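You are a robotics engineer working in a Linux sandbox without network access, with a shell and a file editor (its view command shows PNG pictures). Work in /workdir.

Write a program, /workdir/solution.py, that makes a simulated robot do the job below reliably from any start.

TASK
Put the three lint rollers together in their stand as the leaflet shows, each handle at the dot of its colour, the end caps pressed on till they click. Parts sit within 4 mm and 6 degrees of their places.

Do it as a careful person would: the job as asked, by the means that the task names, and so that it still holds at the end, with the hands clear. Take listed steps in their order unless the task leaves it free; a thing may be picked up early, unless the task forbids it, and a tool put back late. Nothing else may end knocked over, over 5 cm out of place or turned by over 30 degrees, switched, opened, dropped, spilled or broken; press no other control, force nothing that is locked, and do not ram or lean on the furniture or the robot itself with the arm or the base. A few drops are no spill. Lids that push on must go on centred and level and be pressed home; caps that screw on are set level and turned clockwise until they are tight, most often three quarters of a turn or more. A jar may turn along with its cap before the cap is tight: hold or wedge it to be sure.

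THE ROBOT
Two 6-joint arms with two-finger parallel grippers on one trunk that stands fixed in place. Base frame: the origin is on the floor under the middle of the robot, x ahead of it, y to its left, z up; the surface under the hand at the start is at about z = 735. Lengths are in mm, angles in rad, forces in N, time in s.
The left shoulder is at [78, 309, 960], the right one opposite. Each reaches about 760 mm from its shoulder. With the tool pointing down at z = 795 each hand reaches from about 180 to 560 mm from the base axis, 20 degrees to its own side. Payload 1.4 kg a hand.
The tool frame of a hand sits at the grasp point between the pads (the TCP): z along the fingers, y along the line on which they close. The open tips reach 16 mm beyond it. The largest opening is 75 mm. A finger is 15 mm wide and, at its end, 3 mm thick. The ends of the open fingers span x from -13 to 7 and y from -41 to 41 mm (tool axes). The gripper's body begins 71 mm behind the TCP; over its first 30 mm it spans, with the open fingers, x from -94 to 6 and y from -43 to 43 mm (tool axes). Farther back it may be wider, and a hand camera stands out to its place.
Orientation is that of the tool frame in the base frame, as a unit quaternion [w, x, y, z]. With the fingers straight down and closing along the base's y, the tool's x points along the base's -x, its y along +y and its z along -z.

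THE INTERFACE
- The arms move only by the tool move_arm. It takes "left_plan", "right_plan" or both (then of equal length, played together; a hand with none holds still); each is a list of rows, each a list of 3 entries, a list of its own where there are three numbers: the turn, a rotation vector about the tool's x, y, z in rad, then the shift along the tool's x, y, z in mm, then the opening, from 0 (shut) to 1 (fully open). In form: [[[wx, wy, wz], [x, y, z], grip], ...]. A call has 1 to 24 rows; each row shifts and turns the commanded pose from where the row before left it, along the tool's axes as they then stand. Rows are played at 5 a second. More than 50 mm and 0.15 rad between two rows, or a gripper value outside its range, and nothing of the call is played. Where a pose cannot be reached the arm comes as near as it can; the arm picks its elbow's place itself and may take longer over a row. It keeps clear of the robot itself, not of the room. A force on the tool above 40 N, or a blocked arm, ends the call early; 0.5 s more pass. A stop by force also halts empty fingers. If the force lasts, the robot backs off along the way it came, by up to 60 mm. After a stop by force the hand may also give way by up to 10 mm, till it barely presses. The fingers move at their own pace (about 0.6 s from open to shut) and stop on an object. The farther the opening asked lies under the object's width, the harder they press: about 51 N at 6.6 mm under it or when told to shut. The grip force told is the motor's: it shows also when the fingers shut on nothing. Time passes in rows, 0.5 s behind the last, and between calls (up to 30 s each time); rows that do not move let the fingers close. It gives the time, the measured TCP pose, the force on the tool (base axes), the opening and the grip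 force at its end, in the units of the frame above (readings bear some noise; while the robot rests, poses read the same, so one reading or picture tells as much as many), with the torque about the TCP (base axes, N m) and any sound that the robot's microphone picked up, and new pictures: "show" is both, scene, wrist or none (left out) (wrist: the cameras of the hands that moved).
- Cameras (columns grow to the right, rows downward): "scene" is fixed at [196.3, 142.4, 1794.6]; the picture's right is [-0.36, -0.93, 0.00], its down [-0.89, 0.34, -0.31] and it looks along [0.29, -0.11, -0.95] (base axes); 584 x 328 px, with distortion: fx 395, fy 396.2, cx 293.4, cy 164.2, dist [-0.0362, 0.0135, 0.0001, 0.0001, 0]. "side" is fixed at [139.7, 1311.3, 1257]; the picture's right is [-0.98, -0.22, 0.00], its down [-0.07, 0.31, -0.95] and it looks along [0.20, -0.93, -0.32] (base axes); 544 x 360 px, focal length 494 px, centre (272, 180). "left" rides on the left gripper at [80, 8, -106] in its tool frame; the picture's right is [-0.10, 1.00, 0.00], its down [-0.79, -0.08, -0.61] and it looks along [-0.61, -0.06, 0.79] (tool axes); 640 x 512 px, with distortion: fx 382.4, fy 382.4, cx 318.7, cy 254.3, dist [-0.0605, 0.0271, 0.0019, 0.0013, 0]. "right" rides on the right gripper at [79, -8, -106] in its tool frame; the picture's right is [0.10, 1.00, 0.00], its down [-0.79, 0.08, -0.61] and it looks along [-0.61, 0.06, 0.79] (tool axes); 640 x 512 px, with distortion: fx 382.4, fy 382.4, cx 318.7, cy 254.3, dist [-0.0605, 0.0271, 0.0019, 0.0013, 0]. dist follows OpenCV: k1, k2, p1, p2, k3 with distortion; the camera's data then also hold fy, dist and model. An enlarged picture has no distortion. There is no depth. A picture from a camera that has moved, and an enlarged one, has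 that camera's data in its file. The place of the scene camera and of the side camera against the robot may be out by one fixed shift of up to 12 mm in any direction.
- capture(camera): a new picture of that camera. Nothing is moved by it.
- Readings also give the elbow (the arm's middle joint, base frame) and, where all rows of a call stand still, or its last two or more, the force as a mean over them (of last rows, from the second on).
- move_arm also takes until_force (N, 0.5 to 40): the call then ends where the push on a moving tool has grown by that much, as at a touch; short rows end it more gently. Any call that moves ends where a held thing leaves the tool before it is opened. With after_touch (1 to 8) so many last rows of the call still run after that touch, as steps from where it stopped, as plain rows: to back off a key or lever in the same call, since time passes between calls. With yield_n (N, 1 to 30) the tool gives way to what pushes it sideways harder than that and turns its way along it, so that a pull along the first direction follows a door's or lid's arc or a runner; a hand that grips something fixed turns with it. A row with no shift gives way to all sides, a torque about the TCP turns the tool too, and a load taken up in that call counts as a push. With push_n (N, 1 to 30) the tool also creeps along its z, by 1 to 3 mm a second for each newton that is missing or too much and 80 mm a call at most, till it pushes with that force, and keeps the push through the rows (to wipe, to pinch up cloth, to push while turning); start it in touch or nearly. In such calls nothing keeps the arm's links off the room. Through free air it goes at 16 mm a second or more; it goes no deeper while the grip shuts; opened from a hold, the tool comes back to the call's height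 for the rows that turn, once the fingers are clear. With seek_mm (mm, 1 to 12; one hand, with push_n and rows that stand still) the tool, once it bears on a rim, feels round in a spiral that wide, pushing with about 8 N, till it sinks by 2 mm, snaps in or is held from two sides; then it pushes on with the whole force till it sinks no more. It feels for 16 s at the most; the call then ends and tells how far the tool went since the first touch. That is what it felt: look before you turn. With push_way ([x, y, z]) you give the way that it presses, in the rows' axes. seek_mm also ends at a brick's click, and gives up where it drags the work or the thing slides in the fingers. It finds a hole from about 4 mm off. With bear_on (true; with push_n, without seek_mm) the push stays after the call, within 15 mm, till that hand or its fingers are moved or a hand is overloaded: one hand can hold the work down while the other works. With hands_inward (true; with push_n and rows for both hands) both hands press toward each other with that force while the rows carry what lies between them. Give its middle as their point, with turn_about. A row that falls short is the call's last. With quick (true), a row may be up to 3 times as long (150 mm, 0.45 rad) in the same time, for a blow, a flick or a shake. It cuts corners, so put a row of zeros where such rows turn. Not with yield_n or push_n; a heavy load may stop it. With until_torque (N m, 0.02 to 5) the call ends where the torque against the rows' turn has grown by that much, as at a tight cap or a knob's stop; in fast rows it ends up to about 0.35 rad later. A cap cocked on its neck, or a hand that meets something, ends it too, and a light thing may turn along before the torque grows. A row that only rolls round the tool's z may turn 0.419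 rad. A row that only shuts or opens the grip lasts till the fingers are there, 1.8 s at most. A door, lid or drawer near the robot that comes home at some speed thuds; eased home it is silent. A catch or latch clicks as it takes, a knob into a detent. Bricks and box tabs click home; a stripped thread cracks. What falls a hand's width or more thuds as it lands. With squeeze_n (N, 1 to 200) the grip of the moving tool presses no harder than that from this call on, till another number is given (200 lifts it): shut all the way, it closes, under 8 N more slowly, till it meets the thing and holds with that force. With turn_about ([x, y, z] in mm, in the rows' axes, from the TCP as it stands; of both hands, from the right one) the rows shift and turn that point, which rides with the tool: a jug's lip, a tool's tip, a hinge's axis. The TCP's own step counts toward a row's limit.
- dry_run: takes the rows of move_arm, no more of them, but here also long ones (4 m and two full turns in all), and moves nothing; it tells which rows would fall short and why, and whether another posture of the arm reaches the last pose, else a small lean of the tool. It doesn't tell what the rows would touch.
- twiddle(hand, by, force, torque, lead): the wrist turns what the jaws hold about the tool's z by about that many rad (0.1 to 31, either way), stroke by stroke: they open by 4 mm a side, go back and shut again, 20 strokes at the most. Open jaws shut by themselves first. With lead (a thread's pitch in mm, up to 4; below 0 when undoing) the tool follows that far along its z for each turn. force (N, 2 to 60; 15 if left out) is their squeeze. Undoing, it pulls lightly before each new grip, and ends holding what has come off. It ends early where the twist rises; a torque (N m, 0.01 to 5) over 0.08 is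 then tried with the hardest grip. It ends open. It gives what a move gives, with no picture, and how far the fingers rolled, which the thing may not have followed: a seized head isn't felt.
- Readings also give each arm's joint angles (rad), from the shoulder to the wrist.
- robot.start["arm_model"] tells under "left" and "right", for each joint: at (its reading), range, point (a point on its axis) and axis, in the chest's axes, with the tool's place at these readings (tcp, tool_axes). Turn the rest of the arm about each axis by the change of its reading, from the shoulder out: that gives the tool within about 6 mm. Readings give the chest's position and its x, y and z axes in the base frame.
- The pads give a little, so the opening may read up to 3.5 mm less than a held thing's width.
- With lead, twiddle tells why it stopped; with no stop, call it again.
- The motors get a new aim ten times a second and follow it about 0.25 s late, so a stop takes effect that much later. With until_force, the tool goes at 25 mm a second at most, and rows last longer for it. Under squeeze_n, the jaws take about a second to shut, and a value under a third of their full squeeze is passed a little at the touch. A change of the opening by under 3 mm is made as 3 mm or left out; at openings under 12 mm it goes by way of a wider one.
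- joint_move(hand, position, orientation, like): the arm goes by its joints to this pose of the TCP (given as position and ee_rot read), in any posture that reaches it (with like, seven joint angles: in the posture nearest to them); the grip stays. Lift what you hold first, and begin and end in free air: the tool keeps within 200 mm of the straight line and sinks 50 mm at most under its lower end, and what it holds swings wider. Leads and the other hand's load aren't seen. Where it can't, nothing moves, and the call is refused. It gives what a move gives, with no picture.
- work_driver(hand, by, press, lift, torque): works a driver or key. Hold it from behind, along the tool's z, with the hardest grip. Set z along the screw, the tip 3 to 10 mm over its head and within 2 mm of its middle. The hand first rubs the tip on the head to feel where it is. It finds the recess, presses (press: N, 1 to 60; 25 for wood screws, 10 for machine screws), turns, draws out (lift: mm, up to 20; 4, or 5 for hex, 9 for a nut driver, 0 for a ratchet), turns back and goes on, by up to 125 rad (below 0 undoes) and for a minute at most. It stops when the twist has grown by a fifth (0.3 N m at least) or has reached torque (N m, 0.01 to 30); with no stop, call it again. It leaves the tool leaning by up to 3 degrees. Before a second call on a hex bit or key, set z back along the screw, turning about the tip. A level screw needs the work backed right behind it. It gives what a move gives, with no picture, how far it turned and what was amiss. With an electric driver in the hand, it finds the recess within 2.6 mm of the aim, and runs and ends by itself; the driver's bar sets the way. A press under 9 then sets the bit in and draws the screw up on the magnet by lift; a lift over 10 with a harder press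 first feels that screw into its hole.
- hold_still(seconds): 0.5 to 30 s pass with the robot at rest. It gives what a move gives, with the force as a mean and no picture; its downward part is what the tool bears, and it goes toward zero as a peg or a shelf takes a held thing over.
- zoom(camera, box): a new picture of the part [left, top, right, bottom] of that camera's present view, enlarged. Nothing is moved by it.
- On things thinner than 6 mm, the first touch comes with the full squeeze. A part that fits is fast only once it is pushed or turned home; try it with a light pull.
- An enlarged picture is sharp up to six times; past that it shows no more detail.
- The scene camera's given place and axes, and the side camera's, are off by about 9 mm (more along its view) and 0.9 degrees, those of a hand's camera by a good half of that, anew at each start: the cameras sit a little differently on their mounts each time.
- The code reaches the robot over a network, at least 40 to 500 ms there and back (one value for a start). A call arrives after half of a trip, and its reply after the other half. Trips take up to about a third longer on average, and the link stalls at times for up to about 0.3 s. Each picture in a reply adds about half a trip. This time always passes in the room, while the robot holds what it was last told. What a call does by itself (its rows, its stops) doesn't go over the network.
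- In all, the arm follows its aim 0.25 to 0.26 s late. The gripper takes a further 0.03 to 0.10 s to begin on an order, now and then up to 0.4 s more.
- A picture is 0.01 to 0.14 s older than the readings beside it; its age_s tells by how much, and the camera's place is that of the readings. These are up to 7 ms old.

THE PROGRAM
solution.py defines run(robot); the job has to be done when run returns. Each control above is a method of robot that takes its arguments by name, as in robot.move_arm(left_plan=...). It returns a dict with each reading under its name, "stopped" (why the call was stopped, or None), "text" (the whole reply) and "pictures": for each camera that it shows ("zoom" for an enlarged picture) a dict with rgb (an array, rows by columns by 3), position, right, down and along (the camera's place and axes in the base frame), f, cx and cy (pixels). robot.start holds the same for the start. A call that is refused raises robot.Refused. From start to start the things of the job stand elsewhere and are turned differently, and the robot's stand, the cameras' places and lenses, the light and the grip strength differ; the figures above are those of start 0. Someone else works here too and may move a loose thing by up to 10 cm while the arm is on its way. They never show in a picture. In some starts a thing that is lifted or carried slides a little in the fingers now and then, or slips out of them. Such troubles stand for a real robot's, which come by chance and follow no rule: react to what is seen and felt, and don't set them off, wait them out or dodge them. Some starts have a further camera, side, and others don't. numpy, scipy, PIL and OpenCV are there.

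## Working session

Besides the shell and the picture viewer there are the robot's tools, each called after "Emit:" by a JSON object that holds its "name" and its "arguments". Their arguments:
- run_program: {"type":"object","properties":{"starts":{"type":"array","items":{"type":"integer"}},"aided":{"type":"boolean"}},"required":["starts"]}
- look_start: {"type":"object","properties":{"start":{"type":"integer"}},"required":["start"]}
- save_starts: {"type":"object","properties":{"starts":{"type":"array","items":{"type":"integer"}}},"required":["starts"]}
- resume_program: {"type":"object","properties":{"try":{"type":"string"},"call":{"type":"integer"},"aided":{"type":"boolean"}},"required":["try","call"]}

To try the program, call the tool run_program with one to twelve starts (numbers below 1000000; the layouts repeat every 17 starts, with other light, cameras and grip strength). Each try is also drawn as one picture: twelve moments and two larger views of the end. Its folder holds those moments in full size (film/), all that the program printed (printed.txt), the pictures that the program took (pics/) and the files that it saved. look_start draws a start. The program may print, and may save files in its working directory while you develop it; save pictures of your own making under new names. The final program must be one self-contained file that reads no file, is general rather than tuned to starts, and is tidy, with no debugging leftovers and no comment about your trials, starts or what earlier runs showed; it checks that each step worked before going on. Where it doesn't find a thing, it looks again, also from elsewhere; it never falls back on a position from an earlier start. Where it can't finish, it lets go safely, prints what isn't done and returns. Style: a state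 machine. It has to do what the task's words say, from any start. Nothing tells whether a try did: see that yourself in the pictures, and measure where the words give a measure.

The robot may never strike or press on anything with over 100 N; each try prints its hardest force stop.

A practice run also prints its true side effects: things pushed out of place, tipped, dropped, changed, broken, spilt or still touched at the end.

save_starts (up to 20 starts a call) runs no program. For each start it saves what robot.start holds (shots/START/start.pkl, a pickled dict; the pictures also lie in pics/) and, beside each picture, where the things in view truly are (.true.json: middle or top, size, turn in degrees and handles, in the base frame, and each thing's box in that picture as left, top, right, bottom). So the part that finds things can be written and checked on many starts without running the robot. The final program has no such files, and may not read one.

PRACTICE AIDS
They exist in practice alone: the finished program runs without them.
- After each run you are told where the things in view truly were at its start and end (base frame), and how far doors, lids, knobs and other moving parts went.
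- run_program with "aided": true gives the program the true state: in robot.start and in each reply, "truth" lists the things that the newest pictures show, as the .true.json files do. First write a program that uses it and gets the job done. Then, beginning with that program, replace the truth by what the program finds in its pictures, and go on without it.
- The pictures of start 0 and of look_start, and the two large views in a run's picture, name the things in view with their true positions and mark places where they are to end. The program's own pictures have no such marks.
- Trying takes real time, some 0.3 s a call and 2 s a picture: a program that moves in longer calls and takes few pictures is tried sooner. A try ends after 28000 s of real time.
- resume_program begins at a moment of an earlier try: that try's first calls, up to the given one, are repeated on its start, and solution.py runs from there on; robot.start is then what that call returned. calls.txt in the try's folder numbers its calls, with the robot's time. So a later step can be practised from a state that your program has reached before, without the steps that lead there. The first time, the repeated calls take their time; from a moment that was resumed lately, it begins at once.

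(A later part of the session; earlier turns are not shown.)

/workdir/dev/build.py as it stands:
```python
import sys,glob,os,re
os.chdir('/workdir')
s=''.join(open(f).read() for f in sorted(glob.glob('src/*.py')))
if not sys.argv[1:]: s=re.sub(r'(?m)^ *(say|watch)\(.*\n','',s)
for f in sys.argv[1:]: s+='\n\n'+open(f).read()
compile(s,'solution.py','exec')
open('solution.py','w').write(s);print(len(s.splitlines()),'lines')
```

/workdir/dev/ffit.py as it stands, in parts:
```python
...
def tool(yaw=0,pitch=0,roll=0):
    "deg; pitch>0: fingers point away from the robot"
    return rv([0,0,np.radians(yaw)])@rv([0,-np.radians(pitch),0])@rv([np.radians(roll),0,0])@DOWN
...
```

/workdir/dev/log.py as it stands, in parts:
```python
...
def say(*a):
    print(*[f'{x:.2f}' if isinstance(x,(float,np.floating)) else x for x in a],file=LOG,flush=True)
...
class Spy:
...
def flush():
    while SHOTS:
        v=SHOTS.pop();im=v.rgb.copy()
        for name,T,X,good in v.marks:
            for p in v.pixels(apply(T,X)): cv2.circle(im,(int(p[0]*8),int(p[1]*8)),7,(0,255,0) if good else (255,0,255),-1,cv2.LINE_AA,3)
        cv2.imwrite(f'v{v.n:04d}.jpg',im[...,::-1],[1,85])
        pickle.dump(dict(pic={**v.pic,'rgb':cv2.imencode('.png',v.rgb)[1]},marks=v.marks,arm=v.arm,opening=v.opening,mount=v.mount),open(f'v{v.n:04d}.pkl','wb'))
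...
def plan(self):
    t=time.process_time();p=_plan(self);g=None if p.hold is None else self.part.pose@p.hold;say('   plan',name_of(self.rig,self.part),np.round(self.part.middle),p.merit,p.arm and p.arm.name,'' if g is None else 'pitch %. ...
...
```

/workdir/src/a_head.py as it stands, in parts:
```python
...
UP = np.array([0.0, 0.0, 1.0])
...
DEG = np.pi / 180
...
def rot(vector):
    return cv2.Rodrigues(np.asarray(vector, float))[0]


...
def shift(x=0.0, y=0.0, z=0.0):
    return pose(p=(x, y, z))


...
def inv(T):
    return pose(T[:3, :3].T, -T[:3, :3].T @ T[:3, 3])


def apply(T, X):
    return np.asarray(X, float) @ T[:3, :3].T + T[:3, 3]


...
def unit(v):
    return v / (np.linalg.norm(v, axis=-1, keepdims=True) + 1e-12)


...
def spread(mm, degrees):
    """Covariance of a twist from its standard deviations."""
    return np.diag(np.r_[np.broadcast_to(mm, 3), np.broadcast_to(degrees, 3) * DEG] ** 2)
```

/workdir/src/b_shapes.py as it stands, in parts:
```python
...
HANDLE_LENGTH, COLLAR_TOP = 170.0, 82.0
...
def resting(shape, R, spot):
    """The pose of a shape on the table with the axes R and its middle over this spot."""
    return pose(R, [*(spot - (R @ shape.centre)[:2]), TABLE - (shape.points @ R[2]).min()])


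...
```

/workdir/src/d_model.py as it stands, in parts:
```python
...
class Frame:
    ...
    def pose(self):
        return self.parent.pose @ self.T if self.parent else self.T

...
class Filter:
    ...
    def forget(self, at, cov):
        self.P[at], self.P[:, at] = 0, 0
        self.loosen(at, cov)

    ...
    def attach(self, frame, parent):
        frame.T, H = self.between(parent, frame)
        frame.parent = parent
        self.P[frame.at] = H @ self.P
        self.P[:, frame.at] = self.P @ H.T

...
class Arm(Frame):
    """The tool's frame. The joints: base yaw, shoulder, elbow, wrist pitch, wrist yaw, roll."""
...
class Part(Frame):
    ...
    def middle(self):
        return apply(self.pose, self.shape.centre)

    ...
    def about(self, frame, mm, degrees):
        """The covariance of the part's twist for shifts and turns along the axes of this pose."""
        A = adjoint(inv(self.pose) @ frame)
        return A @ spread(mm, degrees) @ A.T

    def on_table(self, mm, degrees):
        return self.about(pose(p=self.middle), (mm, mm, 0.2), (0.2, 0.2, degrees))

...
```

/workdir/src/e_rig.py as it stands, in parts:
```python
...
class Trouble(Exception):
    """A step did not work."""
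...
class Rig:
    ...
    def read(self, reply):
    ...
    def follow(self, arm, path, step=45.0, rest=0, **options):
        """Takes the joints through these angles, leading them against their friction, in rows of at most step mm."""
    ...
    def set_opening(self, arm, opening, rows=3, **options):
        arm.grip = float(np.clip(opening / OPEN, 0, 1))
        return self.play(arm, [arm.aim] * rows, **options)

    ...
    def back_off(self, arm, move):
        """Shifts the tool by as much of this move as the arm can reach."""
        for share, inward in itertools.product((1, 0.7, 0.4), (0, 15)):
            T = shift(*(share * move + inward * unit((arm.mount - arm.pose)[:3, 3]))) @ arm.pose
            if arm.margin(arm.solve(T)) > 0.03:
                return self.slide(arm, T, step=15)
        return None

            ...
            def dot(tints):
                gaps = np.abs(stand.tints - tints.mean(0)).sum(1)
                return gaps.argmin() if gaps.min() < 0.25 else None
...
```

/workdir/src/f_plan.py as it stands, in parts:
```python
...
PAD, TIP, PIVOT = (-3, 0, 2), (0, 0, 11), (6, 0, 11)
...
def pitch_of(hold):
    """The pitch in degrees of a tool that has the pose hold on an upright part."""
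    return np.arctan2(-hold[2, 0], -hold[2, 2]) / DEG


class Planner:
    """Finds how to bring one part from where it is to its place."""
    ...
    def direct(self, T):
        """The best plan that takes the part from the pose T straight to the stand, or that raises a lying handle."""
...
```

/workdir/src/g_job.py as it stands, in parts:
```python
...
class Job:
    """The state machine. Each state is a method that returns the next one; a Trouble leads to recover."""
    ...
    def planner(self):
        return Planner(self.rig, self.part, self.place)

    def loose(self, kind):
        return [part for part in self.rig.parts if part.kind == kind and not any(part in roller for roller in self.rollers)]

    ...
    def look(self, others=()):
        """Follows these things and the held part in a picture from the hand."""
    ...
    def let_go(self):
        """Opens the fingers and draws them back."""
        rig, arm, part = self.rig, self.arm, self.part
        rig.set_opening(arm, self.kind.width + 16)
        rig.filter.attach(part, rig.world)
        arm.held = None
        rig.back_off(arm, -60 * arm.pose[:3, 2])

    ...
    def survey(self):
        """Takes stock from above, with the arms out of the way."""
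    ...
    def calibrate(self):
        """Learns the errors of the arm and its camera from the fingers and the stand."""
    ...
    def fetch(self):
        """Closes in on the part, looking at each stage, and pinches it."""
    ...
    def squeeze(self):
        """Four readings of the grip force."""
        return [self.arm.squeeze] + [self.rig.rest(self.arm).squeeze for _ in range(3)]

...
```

```bash
cd /workdir; cat > tmp/t25.py <<'EOF'
import re,glob,sys,numpy as np
for f in sorted(sum((glob.glob(f'runs/{p}*/dev.txt') for p in sys.argv[1:]),[])):
    L=open(f).read().split('\n')
    for i,l in enumerate(L):
        if 'RAISE_HANDLE' in l:
            for j,m in enumerate(L[i+1:i+8]):
                if 'TROUBLE' in m and 'slip' in m:
                    name=l.split()[3]
                    pl=[x for x in L[:i] if 'plan '+name in x][-1]
                    nx=[x for x in L[i:] if 'find '+name in x][:1]
                    print(f.split('/')[1],l.split()[0],pl[3:70],'|',nx[0][3:50] if nx else '', '|', L[i-1].strip(), [x.strip()[:90] for x in L[i+1:i+j+1] if 'move_arm' in x])
                    break
EOF
python3 tmp/t25.py 04; sed -n 1,60p src/b_shapes.py
```

```text
040_start0 #181 plan handle0 [521. 481. 744.] 35.57 left pitch 22 yaw 4  cpu 0.34 | find handle0 True [464. 442. 744.] [0.97 0.61 0 | pinch 7.55 7.60 [2.4, 2.5, 2.8, 2.5] []
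040_start0 #225 plan handle0 [464. 442. 744.] 46.45 left pitch 8 yaw -21  cpu 0.11 | find handle0 True [430. 447. 744.] [0.95 0.65 0 | pinch 7.40 7.80 [1.3, 2.0, 1.7, 1.2] []
040_start23 #207 plan handle2 [423. 569. 744.] 32.47 left pitch 15 yaw 1  cpu 0.18 | find handle2 True [403. 568. 744.] [0.94 0.58 0 | pinch 7.25 7.70 [1.6, 1.7, 1.5, 2.1] []
040_start23 #258 plan handle2 [403. 568. 744.] 31.76 left pitch 8 yaw 10  cpu 0.13 | find handle2 True [387. 564. 744.] [0.92 0.56 0 | pinch 7.55 7.80 [2.3, 2.4, 1.9, 2.4] ['#259 move_arm stopped in row 8 (left hand): the held thing left the tool; the commanded po']
040_start26 #238 plan handle0 [406. 463. 744.] 47.70 left pitch 15 yaw -2  cpu 0.07 | find handle0 True [403. 459. 744.] [0.96 0.87 0 | pinch 7.25 7.70 [2.0, 2.1, 1.7, 2.5] []
040_start26 #282 plan handle0 [403. 459. 744.] 47.96 left pitch 15 yaw 2  cpu 0.07 | find handle0 True [400. 469. 744.] [0.95 0.88 0 | pinch 7.25 7.70 [1.5, 2.2, 2.2, 1.6] []
040_start29 #122 plan handle2 [367. 465. 744.] 47.90 left pitch 15 yaw 4  cpu 0.09 | find handle2 True [364. 462. 744.] [0.88 0.83 0 | pinch 7.40 7.90 [1.6, 1.3, 1.2, 1.8] []
041_start0 #137 plan handle2 [528. 427. 744.] 48.55 left pitch 22 yaw 1  cpu 0.29 | find handle2 True [511. 423. 744.] [0.88 0.63 0 | pinch 7.25 7.60 [2.1, 1.4, 1.8, 2.2] []
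041_start33 #188 plan handle2 [348. 457. 744.] 32.40 left pitch -0 yaw -5  cpu 0.08 | find handle2 True [343. 441. 744.] [0.92 0.63 0 | pinch 7.40 7.80 [1.6, 1.9, 1.9, 1.6] []
041_start33 #256 plan handle2 [343. 441. 744.] 40.58 left pitch 8 yaw -22  cpu 0.09 | find handle2 True [337. 442. 744.] [0.92 0.64 0 | pinch 7.10 7.40 [2.6, 2.4, 2.4, 2.8] ['#257 move_arm stopped in row 5 (left hand): the held thing left the tool; the commanded po']
041_start45 #70 plan handle0 [355. 477. 744.] 35.57 left pitch 22 yaw -2  cpu 0.08 | find handle0 True [351. 487. 744.] [0.88 0.72 0 | pinch 7.25 7.80 [2.2, 1.6, 2.1, 2.3] []
046_start102 #180 plan handle1 [518. 468. 744.] 43.77 left pitch 30 yaw 3  cpu 0.34 | find handle1 True [503. 455. 744.] [0.98 0.56 0 | pinch 7.25 7.80 [1.4, 1.6, 2.2, 2.0] []
046_start47 #129 plan handle1 [330. 470. 744.] 47.38 left pitch -0 yaw -1  cpu 0.10 | find handle1 True [326. 457. 744.] [0.98 0.87 0 | pinch 7.25 7.60 [2.1, 2.4, 2.2, 2.2] []
046_start51 #237 plan handle1 [517. 477. 744.] 40.62 left pitch 22 yaw 4  cpu 0.39 | find handle1 True [484. 479. 744.] [0.92 0.71 0 | pinch 7.40 7.70 [1.0, 1.6, 1.8, 1.2] []
046_start99 #108 plan handle1 [376. 367. 744.] 48.39 left pitch 30 yaw -5  cpu 0.10 | find handle1 True [375. 367. 744.] [0.91 0.81 0 | pinch 7.70 8.50 [1.5, 2.0, 1.6, 2.1] []
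047_start61 #206 plan handle0 [483. 521. 744.] 33.96 left pitch 22 yaw 0  cpu 0.35 | find handle0 True [438. 500. 744.] [0.97 0.67 0 | pinch 7.40 7.80 [2.0, 2.0, 1.1, 2.2] []

# ---------------------------------------------------------------- shapes

class Solid:
    """A convex piece."""

    def __init__(self, points):
        hull = ConvexHull(points)
        self.points = np.asarray(points, float)[hull.vertices]
        self.planes = hull.equations[np.unique(hull.equations.round(4), axis=0, return_index=True)[1]]
        self.centre = self.points.mean(0)
        self.radius = np.linalg.norm(self.points - self.centre, axis=1).max()

    def gap(self, X):
        """How near the nearest of these points is, up to 50 mm."""
        X = X[((X - self.centre) ** 2).sum(1) < (self.radius + 50) ** 2]
        return (X @ self.planes[:, :3].T + self.planes[:, 3]).max(1).min(initial=50)

    def hides(self, X, eye, margin):
        """Which points the piece, grown by margin, hides from the eye."""
        hidden = np.zeros(len(X), bool)
        near = np.linalg.norm(np.cross(unit(X - eye), self.centre - eye), axis=1) < self.radius + abs(margin)
        if near.any():
            a = X[near] @ self.planes[:, :3].T + self.planes[:, 3] - margin
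            b = self.planes[:, :3] @ eye + self.planes[:, 3] - margin
            t = a / (a - b + 1e-12)
            enter = np.where(a > 0, t, 0).max(1)
            leave = np.where(b > 0, t, 1).min(1)
            hidden[near] = (enter < leave) & ~((a > 0) & (b > 0)).any(1)
        return hidden

    def outline(self, eye, step):
        """Points and directions along the silhouette."""
        rays = (self.points - eye) @ turn_onto(UP, self.centre - eye + 1e-3)
        flat = (1000 * rays[:, :2] / np.maximum(rays[:, 2:], 1)).astype(np.float32)
        corners = self.points[cv2.convexHull(flat, returnPoints=False)[:, 0]]
        return polyline(np.vstack([corners, corners[:1]]), step)


class Shape:
    """Convex pieces, and further edges (rims, marks) that lie on them."""

    def __init__(self, solids, marks=(), step=2.5):
        self.solids = [Solid(points) for points in solids]
        self.marks, self.steps = list(marks), np.broadcast_to(step, len(solids))
        self.points = np.vstack([solid.points for solid in self.solids])
        self.centre = (self.points.min(0) + self.points.max(0)) / 2
        self.radius = np.linalg.norm(self.points - self.centre, axis=1).max()

    def cloud(self):
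        """Points spread over the surface."""
        gap = np.clip(self.steps[0], 5, 10)
        clouds = []
        for solid in self.solids:
            spans = zip(solid.points.min(0), solid.points.max(0))
            grid = box(*(np.linspace(low, high, 2 + int((high - low) / gap)) for low, high in spans))
            depth = grid @ solid.planes[:, :3].T + solid.planes[:, 3]
            near = np.abs(depth.max(1)) < gap / 2
            clouds.append((grid - solid.planes[depth.argmax(1), :3] * depth.max(1)[:, None])[near])
```

```bash
cd /workdir; cat > dev/x14.py <<'EOF'
# experiment: raise handles again and again with varied parameters, laying them back each time
import json as _json
XR=np.random.default_rng()
PAR={}
def draw():
    global ROD_END
    PAR.update(drag=int(XR.choice([-45,0,45])),depth=float(XR.choice([5.5,9.5])),force=float(XR.uniform(2.0,2.6)),step=int(XR.choice([6,12])))
    ROD_END=HANDLE_LENGTH-PAR['depth']
def raising(self, arm, tool, T, margin):
    butt, pivot, rod = apply(T, (0, 0, 5)) - 4 * UP, apply(tool, PIVOT), unit(T[:3, 2] * (1, 1, 0))
    across, pitch = np.cross(rod, UP), np.arcsin(tool[:3, 2] @ rod) / DEG
    options = itertools.product(range(-10, 25, 5), [PAR['drag']], (40, 46, 52)) if tool[:3, 0] @ rod < 0 else []
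    for last, drag, lean in sorted(options, key=lambda option: np.dot(option, (8, 1, 6))):
        rise, ways = (last + 90 - lean) * DEG, []
        for k in np.linspace(0.1, 1, 7):
            raised = shift(*(butt - k * (5 * rise + drag) * rod)) @ pose(rot(across * k * rise)) @ shift(*-butt)
            tilted = rot(across * k * k * (last - pitch) * DEG) @ tool[:3, :3]
            ways.append((pose(tilted, apply(raised, pivot)) @ inv(shift(*PIVOT)), raised @ T))
        hand, handle = ways[-1]
        path = self.path(arm, ways, margin)
        if path:
            PAR.update(last=last,lean=lean,pitch=round(pitch))
            return path[:7], inv(hand) @ handle, None
    return None
Planner.raising=raising
def pinch(self):
    rig, arm = self.rig, self.arm
    for tries in range(16):
        rig.set_opening(arm, 14, squeeze_n=200)
        rig.set_opening(arm, arm.light_gap, rows=5)
        forces = self.squeeze()
        say('   pinch', arm.light_gap, arm.opening, forces)
        PAR.update(F=round(float(np.mean(forces)),2),gap=round(arm.light_gap,2),o=arm.opening,tries=tries)
        if min(forces) > 0.8 and abs(np.mean(forces) - PAR['force']) < 0.5 + 0.04 * tries: return
        arm.light_gap += 0.15 * np.sign(np.mean(forces) - PAR['force'])
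    arm.light_gap = Arm.light_gap
    raise Trouble("no light hold on the rod")
Job.pinch_lightly=pinch
def trial(self):
    rig, arm, part = self.rig, self.arm, self.part
    start, hold, way = arm.q, part.T, self.planner().raising(arm, arm.pose, part.pose, 0.05)
    if not way: self.let_go();return
    raising, hanging, _ = way
    PAR['end0']=apply(hold,(0,0,HANDLE_LENGTH)).round(1).tolist();n=rig.robot.n
    stop=rig.follow(arm, raising, step=PAR['step'], rest=1)
    part.T = hanging
    rig.filter.forget(part.at, part.about(arm.pose @ shift(*PIVOT), (3, 0.5, 3), (1.5, 7, 2)) + spread((0, 0, 3), (0, 0, 4)))
    seen=rig.look(arm, [part])[part];F=float(np.mean(self.squeeze()))
    true=min((t for t in (rig.robot.truth['things'] if isinstance(rig.robot.truth,dict) else rig.robot.truth) if 'roller handle' in t['name']),key=lambda t:np.linalg.norm(t['centre']-part.middle))
    say('TRIAL',_json.dumps(dict(PAR,n=n,seen=seen,F2=round(F,2),stop=bool(stop),a=round(pitch_of(inv(part.T)),1),end=apply(part.T,(0,0,HANDLE_LENGTH)).round(1).tolist(),zt=true['centre'][2],zm=round(part.middle[2],1))))
    if true['centre'][2]<750: 
        rig.filter.attach(part, rig.world);arm.held=None;part.lost=True;rig.back_off(arm,30*UP);raise Trouble('slip')
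    rig.follow(arm, raising[-2::-1] + [start], step=12, rest=1)
    part.T = hold
    self.let_go()
    part.T=resting(part.shape,part.T[:3,:3],part.middle[:2]);rig.filter.forget(part.at, part.on_table(8, 5))
def run(robot):
    global JOB
    try:
        pickle.dump(robot.start,open('first.pkl','wb'));JOB=job=Job(Spy(robot));rig=job.rig
        draw();job.survey();job.arm=rig.arms[0];job.calibrate();done=0
        for k in range(60):
            if done>=20: break
            draw();hs=[p for p in job.loose('handle') if not p.lost]
            job.part=hs[k%len(hs)];job.socket=0
            pl=job.planner();job.plan=pl.direct(job.part.pose)
            if job.plan.arm is not job.arm: continue
            try:
                job.fetch();trial(job);done+=1
            except Trouble as t:
                say('!!!!',t);done+=1
                try:
                    if job.arm.opening<15: rig.set_opening(job.arm,24)
                    rig.back_off(job.arm,40*UP);job.survey()
                except Trouble as t: say('!!!!',t)
            job.part.failures=0
    except Exception: say(traceback.format_exc())
    flush()
SNAP=()
EOF
python3 dev/build.py dev/log.py dev/x14.py
```

```text
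2124 lines
```

Emit:
{"name": "run_program", "arguments": {"starts": [1000,1001,1002,1003,1004,1006,1007,1008,1010,1011], "aided": true}}

```text
start 1000: the program ran to its end; ended at 1391 s after 992 calls; force stops 0; side effects: none; picture: runs/051_start1000/film.png
truly, at the start (base frame, mm): roller stand middle [393.0, 132.0, 758.0], turned -91.0 degrees; red roller handle middle [372.0, 357.0, 744.0], turned -95.0 degrees; roller spool middle [290.0, 193.0, 774.0], turned 3.0 degrees; sticky refill middle [393.0, -124.0, 772.0], turned 51.0 degrees; yellow roller handle middle [334.0, 421.0, 744.0], turned -89.0 degrees; roller spool middle [207.0, 309.0, 774.0], turned -8.0 degrees; sticky refill middle [288.0, 111.0, 772.0], turned 99.0 degrees; blue roller handle middle [373.0, 283.0, 744.0], turned -90.0 degrees; roller spool middle [227.0, 118.0, 774.0], turned 8.0 degrees; sticky refill middle [521.0, -160.0, 772.0], turned 142.0 degrees; roller end cap middle [329.0, -50.0, 741.0], turned 74.0 degrees; roller end cap middle [186.0, -10.0, 741.0], turned 91.0 degrees; roller end cap middle [318.0, -228.0, 741.0], turned 154.0 degrees; conditioner bottle middle [430.0, -290.0, 774.0], turned -96.0 degrees; pot lid middle [350.0, -300.0, 740.0], turned -90.0 degrees; pot lid middle [275.0, -300.0, 740.0], turned -90.0 degrees
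truly, at the end (base frame, mm): roller stand middle [393.0, 132.0, 758.0], turned -91.0 degrees; red roller handle middle [404.0, 342.0, 744.0], turned -105.0 degrees; roller spool middle [290.0, 193.0, 774.0], turned 3.0 degrees; sticky refill middle [393.0, -124.0, 772.0], turned 51.0 degrees; yellow roller handle middle [309.0, 411.0, 744.0], turned -92.0 degrees; roller spool middle [207.0, 309.0, 774.0], turned -8.0 degrees; sticky refill middle [288.0, 111.0, 772.0], turned 99.0 degrees; blue roller handle middle [309.0, 287.0, 744.0], turned -90.0 degrees; roller spool middle [227.0, 118.0, 774.0], turned 8.0 degrees; sticky refill middle [521.0, -160.0, 772.0], turned 142.0 degrees; roller end cap middle [329.0, -50.0, 741.0], turned 74.0 degrees; roller end cap middle [186.0, -10.0, 741.0], turned 91.0 degrees; roller end cap middle [318.0, -228.0, 741.0], turned 154.0 degrees; toothbrush handle middle [260.0, -660.0, 770.0], turned -90.0 degrees; night cream pot middle [255.0, -513.0, 750.0], turned -90.0 degrees; lip balm middle [255.0, -730.0, 766.0], turned -90.0 degrees

start 1001: the program ran to its end; ended at 1350 s after 754 calls; force stops 0; side effects: none; picture: runs/051_start1001/film.png
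truly, at the start (base frame, mm): roller stand middle [479.0, 189.0, 758.0], turned -127.0 degrees; red roller handle middle [460.0, 412.0, 744.0], turned -88.0 degrees; roller spool middle [342.0, 289.0, 774.0], turned -4.0 degrees; sticky refill middle [540.0, -95.0, 772.0], turned 49.0 degrees; yellow roller handle middle [428.0, 474.0, 744.0], turned -95.0 degrees; roller spool middle [330.0, 122.0, 774.0], turned 59.0 degrees; sticky refill middle [293.0, -76.0, 772.0], turned 88.0 degrees; blue roller handle middle [491.0, 348.0, 744.0], turned -89.0 degrees; roller spool middle [452.0, -72.0, 774.0], turned 136.0 degrees; sticky refill middle [439.0, -158.0, 772.0], turned -107.0 degrees; roller end cap middle [516.0, 3.0, 741.0], turned 12.0 degrees; roller end cap middle [327.0, 29.0, 741.0], turned -117.0 degrees; roller end cap middle [326.0, -168.0, 741.0], turned -144.0 degrees; pot lid middle [375.0, -250.0, 740.0], turned -90.0 degrees; bottle cap middle [375.0, -320.0, 747.0], turned -90.0 degrees; pot lid middle [450.0, -250.0, 740.0], turned -90.0 degrees
truly, at the end (base frame, mm): roller stand middle [479.0, 189.0, 758.0], turned -127.0 degrees; red roller handle middle [489.0, 381.0, 744.0], turned -88.0 degrees; roller spool middle [342.0, 289.0, 774.0], turned -4.0 degrees; sticky refill middle [540.0, -95.0, 772.0], turned 49.0 degrees; yellow roller handle middle [336.0, 486.0, 744.0], turned -89.0 degrees; roller spool middle [330.0, 122.0, 774.0], turned 59.0 degrees; sticky refill middle [293.0, -76.0, 772.0], turned 88.0 degrees; blue roller handle middle [493.0, 341.0, 744.0], turned -97.0 degrees; roller spool middle [452.0, -72.0, 774.0], turned 136.0 degrees; sticky refill middle [439.0, -158.0, 772.0], turned -107.0 degrees;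 roller end cap middle [516.0, 3.0, 741.0], turned 12.0 degrees; roller end cap middle [327.0, 29.0, 741.0], turned -117.0 degrees; roller end cap middle [326.0, -168.0, 741.0], turned -144.0 degrees; toothbrush handle middle [360.0, -610.0, 770.0], turned -90.0 degrees; lip balm middle [355.0, -680.0, 766.0], turned -90.0 degrees; night cream pot middle [355.0, -463.0, 750.0], turned -90.0 degrees

start 1002: the program ran to its end; ended at 1386 s after 829 calls; force stops 0; side effects: none; picture: runs/051_start1002/film.png
truly, at the start (base frame, mm): roller stand middle [351.0, 170.0, 758.0], turned 85.0 degrees; red roller handle middle [370.0, 405.0, 744.0], turned -86.0 degrees; roller spool middle [201.0, 351.0, 774.0], turned 69.0 degrees; sticky refill middle [259.0, 272.0, 772.0], turned 11.0 degrees; yellow roller handle middle [360.0, 469.0, 744.0], turned -93.0 degrees; roller spool middle [448.0, 83.0, 774.0], turned -94.0 degrees; sticky refill middle [404.0, -138.0, 772.0], turned 16.0 degrees; blue roller handle middle [349.0, 341.0, 744.0], turned -95.0 degrees; roller spool middle [401.0, -5.0, 774.0], turned 180.0 degrees; sticky refill middle [230.0, 152.0, 772.0], turned 84.0 degrees; roller end cap middle [293.0, -5.0, 741.0], turned 157.0 degrees; roller end cap middle [212.0, 41.0, 741.0], turned -164.0 degrees; roller end cap middle [286.0, -144.0, 741.0], turned -161.0 degrees; pot lid middle [275.0, -250.0, 740.0], turned -90.0 degrees; pot lid middle [350.0, -250.0, 740.0], turned -90.0 degrees; conditioner bottle middle [430.0, -240.0, 774.0], turned -96.0 degrees
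truly, at the end (base frame, mm): roller stand middle [351.0, 170.0, 758.0], turned 85.0 degrees; red roller handle middle [354.0, 401.0, 744.0], turned -88.0 degrees; roller spool middle [201.0, 351.0, 774.0], turned 69.0 degrees; sticky refill middle [259.0, 272.0, 772.0], turned 11.0 degrees; yellow roller handle middle [309.0, 467.0, 744.0], turned -94.0 degrees; roller spool middle [448.0, 83.0, 774.0], turned -94.0 degrees; sticky refill middle [404.0, -138.0, 772.0], turned 16.0 degrees; blue roller handle middle [333.0, 346.0, 744.0], turned -99.0 degrees; roller spool middle [401.0, -5.0, 774.0], turned 180.0 degrees; sticky refill middle [230.0, 152.0, 772.0], turned 84.0 degrees; roller end cap middle [293.0, -5.0, 741.0], turned 157.0 degrees; roller end cap middle [212.0, 41.0, 741.0], turned -164.0 degrees; roller end cap middle [286.0, -144.0, 741.0], turned -161.0 degrees; toothbrush handle middle [260.0, -610.0, 770.0], turned -90.0 degrees; lip balm middle [255.0, -680.0, 766.0], turned -90.0 degrees; night cream pot middle [255.0, -463.0, 750.0], turned -90.0 degrees

start 1003: the program ran to its end; ended at 1259 s after 747 calls; force stops 0; side effects: none; picture: runs/051_start1003/film.png
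truly, at the start (base frame, mm): roller stand middle [540.0, 132.0, 758.0], turned 100.0 degrees; red roller handle middle [515.0, 408.0, 744.0], turned -90.0 degrees; roller spool middle [437.0, 156.0, 774.0], turned 160.0 degrees; sticky refill middle [397.0, -49.0, 772.0], turned -113.0 degrees; yellow roller handle middle [511.0, 469.0, 744.0], turned -86.0 degrees; roller spool middle [403.0, 247.0, 774.0], turned 26.0 degrees; sticky refill middle [356.0, -175.0, 772.0], turned -139.0 degrees; blue roller handle middle [489.0, 329.0, 744.0], turned -80.0 degrees; roller spool middle [485.0, -71.0, 774.0], turned 125.0 degrees; sticky refill middle [651.0, -181.0, 772.0], turned 52.0 degrees; roller end cap middle [428.0, 74.0, 741.0], turned -88.0 degrees; roller end cap middle [356.0, 47.0, 741.0], turned 1.0 degrees; roller end cap middle [562.0, -148.0, 741.0], turned 170.0 degrees; pot lid middle [425.0, -250.0, 740.0], turned -90.0 degrees; bottle cap middle [425.0, -320.0, 747.0], turned -90.0 degrees; pot lid middle [500.0, -250.0, 740.0], turned -90.0 degrees
truly, at the end (base frame, mm): roller stand middle [540.0, 132.0, 758.0], turned 100.0 degrees; red roller handle middle [454.0, 406.0, 744.0], turned -103.0 degrees; roller spool middle [437.0, 156.0, 774.0], turned 160.0 degrees; sticky refill middle [397.0, -49.0, 772.0], turned -113.0 degrees; yellow roller handle middle [511.0, 463.0, 744.0], turned -109.0 degrees; roller spool middle [403.0, 247.0, 774.0], turned 26.0 degrees; sticky refill middle [356.0, -175.0, 772.0], turned -139.0 degrees; blue roller handle middle [474.0, 328.0, 744.0], turned -77.0 degrees; roller spool middle [485.0, -71.0, 774.0], turned 125.0 degrees; sticky refill middle [651.0, -181.0, 772.0], turned 52.0 degrees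; roller end cap middle [428.0, 74.0, 741.0], turned -88.0 degrees; roller end cap middle [356.0, 47.0, 741.0], turned 1.0 degrees; roller end cap middle [562.0, -148.0, 741.0], turned 170.0 degrees; lint roller leaflet middle [723.0, 168.0, 868.0], turned -92.0 degrees; toothbrush handle middle [410.0, -610.0, 770.0], turned -90.0 degrees; lip balm middle [405.0, -680.0, 766.0], turned -90.0 degrees

start 1004: the program ran to its end; ended at 993 s after 673 calls; force stops 0; side effects: none; picture: runs/051_start1004/film.png
truly, at the start (base frame, mm): roller stand middle [373.0, 239.0, 758.0], turned 107.0 degrees; red roller handle middle [489.0, 460.0, 744.0], turned -90.0 degrees; roller spool middle [265.0, 407.0, 774.0], turned -128.0 degrees; sticky refill middle [519.0, -129.0, 772.0], turned 146.0 degrees; yellow roller handle middle [374.0, 517.0, 744.0], turned -94.0 degrees; roller spool middle [483.0, 261.0, 774.0], turned 14.0 degrees; sticky refill middle [241.0, -60.0, 772.0], turned -10.0 degrees; blue roller handle middle [401.0, 398.0, 744.0], turned -92.0 degrees; roller spool middle [426.0, 74.0, 774.0], turned -22.0 degrees; sticky refill middle [482.0, -4.0, 772.0], turned 2.0 degrees; roller end cap middle [260.0, 11.0, 741.0], turned 116.0 degrees; roller end cap middle [380.0, 3.0, 741.0], turned -63.0 degrees; roller end cap middle [398.0, -104.0, 741.0], turned -89.0 degrees; pot lid middle [325.0, -200.0, 740.0], turned -90.0 degrees; pot lid middle [400.0, -200.0, 740.0], turned -90.0 degrees; bottle cap middle [325.0, -270.0, 747.0], turned -90.0 degrees
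truly, at the end (base frame, mm): roller stand middle [373.0, 239.0, 758.0], turned 107.0 degrees; red roller handle middle [485.0, 449.0, 744.0], turned -101.0 degrees; roller spool middle [265.0, 407.0, 774.0], turned -128.0 degrees; sticky refill middle [519.0, -129.0, 772.0], turned 146.0 degrees; yellow roller handle middle [265.0, 465.0, 744.0], turned -109.0 degrees; roller spool middle [483.0, 261.0, 774.0], turned 14.0 degrees; sticky refill middle [241.0, -60.0, 772.0], turned -10.0 degrees; blue roller handle middle [391.0, 384.0, 744.0], turned -106.0 degrees; roller spool middle [426.0, 74.0, 774.0], turned -22.0 degrees; sticky refill middle [482.0, -4.0, 772.0], turned 2.0 degrees; roller end cap middle [260.0, 11.0, 741.0], turned 116.0 degrees; roller end cap middle [380.0, 3.0, 741.0], turned -63.0 degrees; roller end cap middle [398.0, -104.0, 741.0], turned -89.0 degrees; toothbrush handle middle [310.0, -560.0, 770.0], turned -90.0 degrees; lip balm middle [305.0, -630.0, 766.0], turned -90.0 degrees; night cream pot middle [305.0, -413.0, 750.0], turned -90.0 degrees

start 1006: the program ran to its end; ended at 1456 s after 911 calls; force stops 0; side effects: none; picture: runs/051_start1006/film.png
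truly, at the start (base frame, mm): roller stand middle [485.0, 210.0, 758.0], turned -90.0 degrees; red roller handle middle [476.0, 458.0, 744.0], turned -91.0 degrees; roller spool middle [399.0, 320.0, 774.0], turned 65.0 degrees; sticky refill middle [395.0, 226.0, 772.0], turned 161.0 degrees; yellow roller handle middle [477.0, 524.0, 744.0], turned -91.0 degrees; roller spool middle [559.0, 260.0, 774.0], turned -91.0 degrees; sticky refill middle [438.0, -96.0, 772.0], turned 146.0 degrees; blue roller handle middle [477.0, 387.0, 744.0], turned -87.0 degrees; roller spool middle [311.0, 189.0, 774.0], turned 163.0 degrees; sticky refill middle [611.0, -146.0, 772.0], turned -160.0 degrees; roller end cap middle [399.0, 143.0, 741.0], turned 32.0 degrees; roller end cap middle [312.0, 72.0, 741.0], turned 119.0 degrees; roller end cap middle [359.0, -53.0, 741.0], turned -33.0 degrees; pot lid middle [375.0, -200.0, 740.0], turned -90.0 degrees; pot lid middle [450.0, -200.0, 740.0], turned -90.0 degrees; bottle cap middle [375.0, -270.0, 747.0], turned -90.0 degrees
truly, at the end (base frame, mm): roller stand middle [485.0, 210.0, 758.0], turned -90.0 degrees; red roller handle middle [466.0, 455.0, 744.0], turned -94.0 degrees; roller spool middle [399.0, 320.0, 774.0], turned 65.0 degrees; sticky refill middle [395.0, 226.0, 772.0], turned 161.0 degrees; yellow roller handle middle [454.0, 520.0, 744.0], turned -96.0 degrees; roller spool middle [559.0, 260.0, 774.0], turned -91.0 degrees; sticky refill middle [438.0, -96.0, 772.0], turned 146.0 degrees; blue roller handle middle [397.0, 387.0, 744.0], turned -85.0 degrees; roller spool middle [311.0, 189.0, 774.0], turned 163.0 degrees; sticky refill middle [611.0, -146.0, 772.0], turned -160.0 degrees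; roller end cap middle [399.0, 143.0, 741.0], turned 32.0 degrees; roller end cap middle [312.0, 72.0, 741.0], turned 119.0 degrees; roller end cap middle [359.0, -53.0, 741.0], turned -33.0 degrees; toothbrush handle middle [360.0, -560.0, 770.0], turned -90.0 degrees; lip balm middle [355.0, -630.0, 766.0], turned -90.0 degrees; lint roller leaflet middle [691.0, 210.0, 868.0], turned -90.0 degrees

start 1007: the program ran to its end; ended at 1212 s after 749 calls; force stops 0; side effects: none; picture: runs/051_start1007/film.png
truly, at the start (base frame, mm): roller stand middle [460.0, 251.0, 758.0], turned 43.0 degrees; red roller handle middle [496.0, 460.0, 744.0], turned -93.0 degrees; roller spool middle [302.0, 287.0, 774.0], turned -22.0 degrees; sticky refill middle [479.0, -69.0, 772.0], turned 29.0 degrees; yellow roller handle middle [487.0, 518.0, 744.0], turned -93.0 degrees; roller spool middle [321.0, 405.0, 774.0], turned 117.0 degrees; sticky refill middle [536.0, 0.0, 772.0], turned -102.0 degrees; blue roller handle middle [468.0, 395.0, 744.0], turned -91.0 degrees; roller spool middle [297.0, -14.0, 774.0], turned -30.0 degrees; sticky refill middle [452.0, 18.0, 772.0], turned 136.0 degrees; roller end cap middle [456.0, 108.0, 741.0], turned 179.0 degrees; roller end cap middle [332.0, 58.0, 741.0], turned -19.0 degrees; roller end cap middle [389.0, -75.0, 741.0], turned 51.0 degrees; pot lid middle [375.0, -200.0, 740.0], turned -90.0 degrees; pot lid middle [450.0, -200.0, 740.0], turned -90.0 degrees; bottle cap middle [375.0, -270.0, 747.0], turned -90.0 degrees
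truly, at the end (base frame, mm): roller stand middle [460.0, 251.0, 758.0], turned 43.0 degrees; red roller handle middle [463.0, 462.0, 744.0], turned -118.0 degrees; roller spool middle [302.0, 287.0, 774.0], turned -22.0 degrees; sticky refill middle [479.0, -69.0, 772.0], turned 29.0 degrees; yellow roller handle middle [461.0, 518.0, 744.0], turned -109.0 degrees; roller spool middle [321.0, 405.0, 774.0], turned 117.0 degrees; sticky refill middle [536.0, 0.0, 772.0], turned -102.0 degrees; blue roller handle middle [465.0, 383.0, 744.0], turned -102.0 degrees; roller spool middle [297.0, -14.0, 774.0], turned -30.0 degrees; sticky refill middle [452.0, 18.0, 772.0], turned 136.0 degrees; roller end cap middle [456.0, 108.0, 741.0], turned 179.0 degrees; roller end cap middle [332.0, 58.0, 741.0], turned -19.0 degrees; roller end cap middle [389.0, -75.0, 741.0], turned 51.0 degrees; lint roller leaflet middle [689.0, 188.0, 868.0], turned -92.0 degrees; toothbrush handle middle [360.0, -560.0, 770.0], turned -90.0 degrees; lip balm middle [355.0, -630.0, 766.0], turned -90.0 degrees

start 1008: the program ran to its end; ended at 1167 s after 759 calls; force stops 0; side effects: none; picture: runs/051_start1008/film.png
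truly, at the start (base frame, mm): roller stand middle [399.0, 223.0, 758.0], turned -90.0 degrees; red roller handle middle [341.0, 451.0, 744.0], turned -90.0 degrees; roller spool middle [193.0, 484.0, 774.0], turned -105.0 degrees; sticky refill middle [290.0, 278.0, 772.0], turned -137.0 degrees; yellow roller handle middle [322.0, 521.0, 744.0], turned -95.0 degrees; roller spool middle [422.0, -1.0, 774.0], turned -83.0 degrees; sticky refill middle [332.0, 38.0, 772.0], turned 0.0 degrees; blue roller handle middle [319.0, 376.0, 744.0], turned -93.0 degrees; roller spool middle [238.0, 208.0, 774.0], turned -45.0 degrees; sticky refill middle [446.0, -72.0, 772.0], turned -31.0 degrees; roller end cap middle [307.0, 109.0, 741.0], turned -158.0 degrees; roller end cap middle [233.0, 38.0, 741.0], turned -67.0 degrees; roller end cap middle [238.0, -137.0, 741.0], turned -16.0 degrees; pot lid middle [275.0, -200.0, 740.0], turned -90.0 degrees; pot lid middle [350.0, -200.0, 740.0], turned -90.0 degrees; conditioner bottle middle [430.0, -190.0, 774.0], turned -96.0 degrees
truly, at the end (base frame, mm): roller stand middle [399.0, 223.0, 758.0], turned -90.0 degrees; red roller handle middle [332.0, 449.0, 744.0], turned -92.0 degrees; roller spool middle [193.0, 484.0, 774.0], turned -105.0 degrees; sticky refill middle [290.0, 278.0, 772.0], turned -137.0 degrees; yellow roller handle middle [278.0, 517.0, 744.0], turned -99.0 degrees; roller spool middle [422.0, -1.0, 774.0], turned -83.0 degrees; sticky refill middle [332.0, 38.0, 772.0], turned 0.0 degrees; blue roller handle middle [305.0, 373.0, 744.0], turned -101.0 degrees; roller spool middle [238.0, 208.0, 774.0], turned -45.0 degrees; sticky refill middle [446.0, -72.0, 772.0], turned -31.0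 degrees; roller end cap middle [307.0, 109.0, 741.0], turned -158.0 degrees; roller end cap middle [233.0, 38.0, 741.0], turned -67.0 degrees; roller end cap middle [238.0, -137.0, 741.0], turned -16.0 degrees; toothbrush handle middle [260.0, -560.0, 770.0], turned -90.0 degrees; lip balm middle [255.0, -630.0, 766.0], turned -90.0 degrees; night cream pot middle [255.0, -413.0, 750.0], turned -90.0 degrees

start 1010: the program ran to its end; ended at 1101 s after 766 calls; force stops 0; side effects: none; picture: runs/051_start1010/film.png
truly, at the start (base frame, mm): roller stand middle [557.0, 195.0, 758.0], turned -82.0 degrees; red roller handle middle [480.0, 407.0, 744.0], turned -91.0 degrees; roller spool middle [448.0, 131.0, 774.0], turned 101.0 degrees; sticky refill middle [358.0, 126.0, 772.0], turned 24.0 degrees; yellow roller handle middle [527.0, 472.0, 744.0], turned -97.0 degrees; roller spool middle [382.0, 340.0, 774.0], turned 98.0 degrees; sticky refill middle [733.0, -119.0, 772.0], turned 77.0 degrees; blue roller handle middle [510.0, 346.0, 744.0], turned -89.0 degrees; roller spool middle [357.0, -97.0, 774.0], turned -43.0 degrees; sticky refill middle [440.0, -38.0, 772.0], turned -60.0 degrees; roller end cap middle [468.0, 39.0, 741.0], turned 105.0 degrees; roller end cap middle [383.0, 41.0, 741.0], turned 73.0 degrees; roller end cap middle [351.0, -165.0, 741.0], turned 85.0 degrees; pot lid middle [425.0, -250.0, 740.0], turned -90.0 degrees; bottle cap middle [425.0, -320.0, 747.0], turned -90.0 degrees; pot lid middle [500.0, -250.0, 740.0], turned -90.0 degrees
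truly, at the end (base frame, mm): roller stand middle [557.0, 195.0, 758.0], turned -82.0 degrees; red roller handle middle [435.0, 415.0, 744.0], turned -98.0 degrees; roller spool middle [448.0, 131.0, 774.0], turned 101.0 degrees; sticky refill middle [358.0, 126.0, 772.0], turned 24.0 degrees; yellow roller handle middle [599.0, 434.0, 744.0], turned -119.0 degrees; roller spool middle [382.0, 340.0, 774.0], turned 98.0 degrees; sticky refill middle [733.0, -119.0, 772.0], turned 77.0 degrees; blue roller handle middle [522.0, 349.0, 744.0], turned -91.0 degrees; roller spool middle [357.0, -97.0, 774.0], turned -43.0 degrees; sticky refill middle [440.0, -38.0, 772.0], turned -60.0 degrees; roller end cap middle [468.0, 39.0, 741.0], turned 105.0 degrees; roller end cap middle [383.0, 41.0, 741.0], turned 73.0 degrees; roller end cap middle [351.0, -165.0, 741.0], turned 85.0 degrees; toothbrush handle middle [410.0, -610.0, 770.0], turned -90.0 degrees; lint roller leaflet middle [741.0, 160.0, 868.0], turned -90.0 degrees; night cream pot middle [405.0, -463.0, 750.0], turned -90.0 degrees

start 1011: the program ran to its end; ended at 1025 s after 621 calls; force stops 0; side effects: none; picture: runs/051_start1011/film.png
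truly, at the start (base frame, mm): roller stand middle [480.0, 132.0, 758.0], turned -96.0 degrees; red roller handle middle [476.0, 358.0, 744.0], turned -92.0 degrees; roller spool middle [309.0, 313.0, 774.0], turned -113.0 degrees; sticky refill middle [378.0, 124.0, 772.0], turned 101.0 degrees; yellow roller handle middle [482.0, 424.0, 744.0], turned -90.0 degrees; roller spool middle [312.0, 58.0, 774.0], turned 55.0 degrees; sticky refill middle [492.0, -166.0, 772.0], turned -2.0 degrees; blue roller handle middle [457.0, 294.0, 744.0], turned -92.0 degrees; roller spool middle [319.0, -148.0, 774.0], turned -83.0 degrees; sticky refill middle [517.0, -81.0, 772.0], turned 2.0 degrees; roller end cap middle [383.0, -85.0, 741.0], turned 58.0 degrees; roller end cap middle [421.0, -199.0, 741.0], turned 80.0 degrees; roller end cap middle [297.0, -243.0, 741.0], turned -12.0 degrees; pot lid middle [375.0, -300.0, 740.0], turned -90.0 degrees; pot lid middle [450.0, -300.0, 740.0], turned -90.0 degrees; bottle cap middle [375.0, -370.0, 747.0], turned -90.0 degrees
truly, at the end (base frame, mm): roller stand middle [480.0, 132.0, 758.0], turned -96.0 degrees; red roller handle middle [464.0, 356.0, 744.0], turned -108.0 degrees; roller spool middle [309.0, 313.0, 774.0], turned -113.0 degrees; sticky refill middle [378.0, 124.0, 772.0], turned 101.0 degrees; yellow roller handle middle [461.0, 420.0, 744.0], turned -108.0 degrees; roller spool middle [312.0, 58.0, 774.0], turned 55.0 degrees; sticky refill middle [492.0, -166.0, 772.0], turned -2.0 degrees; blue roller handle middle [482.0, 285.0, 744.0], turned -105.0 degrees; roller spool middle [319.0, -148.0, 774.0], turned -83.0 degrees; sticky refill middle [517.0, -81.0, 772.0], turned 2.0 degrees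; roller end cap middle [383.0, -85.0, 741.0], turned 58.0 degrees; roller end cap middle [421.0, -199.0, 741.0], turned 80.0 degrees; roller end cap middle [297.0, -243.0, 741.0], turned -12.0 degrees; lint roller leaflet middle [688.0, 191.0, 868.0], turned -88.0 degrees; toothbrush handle middle [360.0, -660.0, 770.0], turned -90.0 degrees; night cream pot middle [355.0, -513.0, 750.0], turned -90.0 degrees
```

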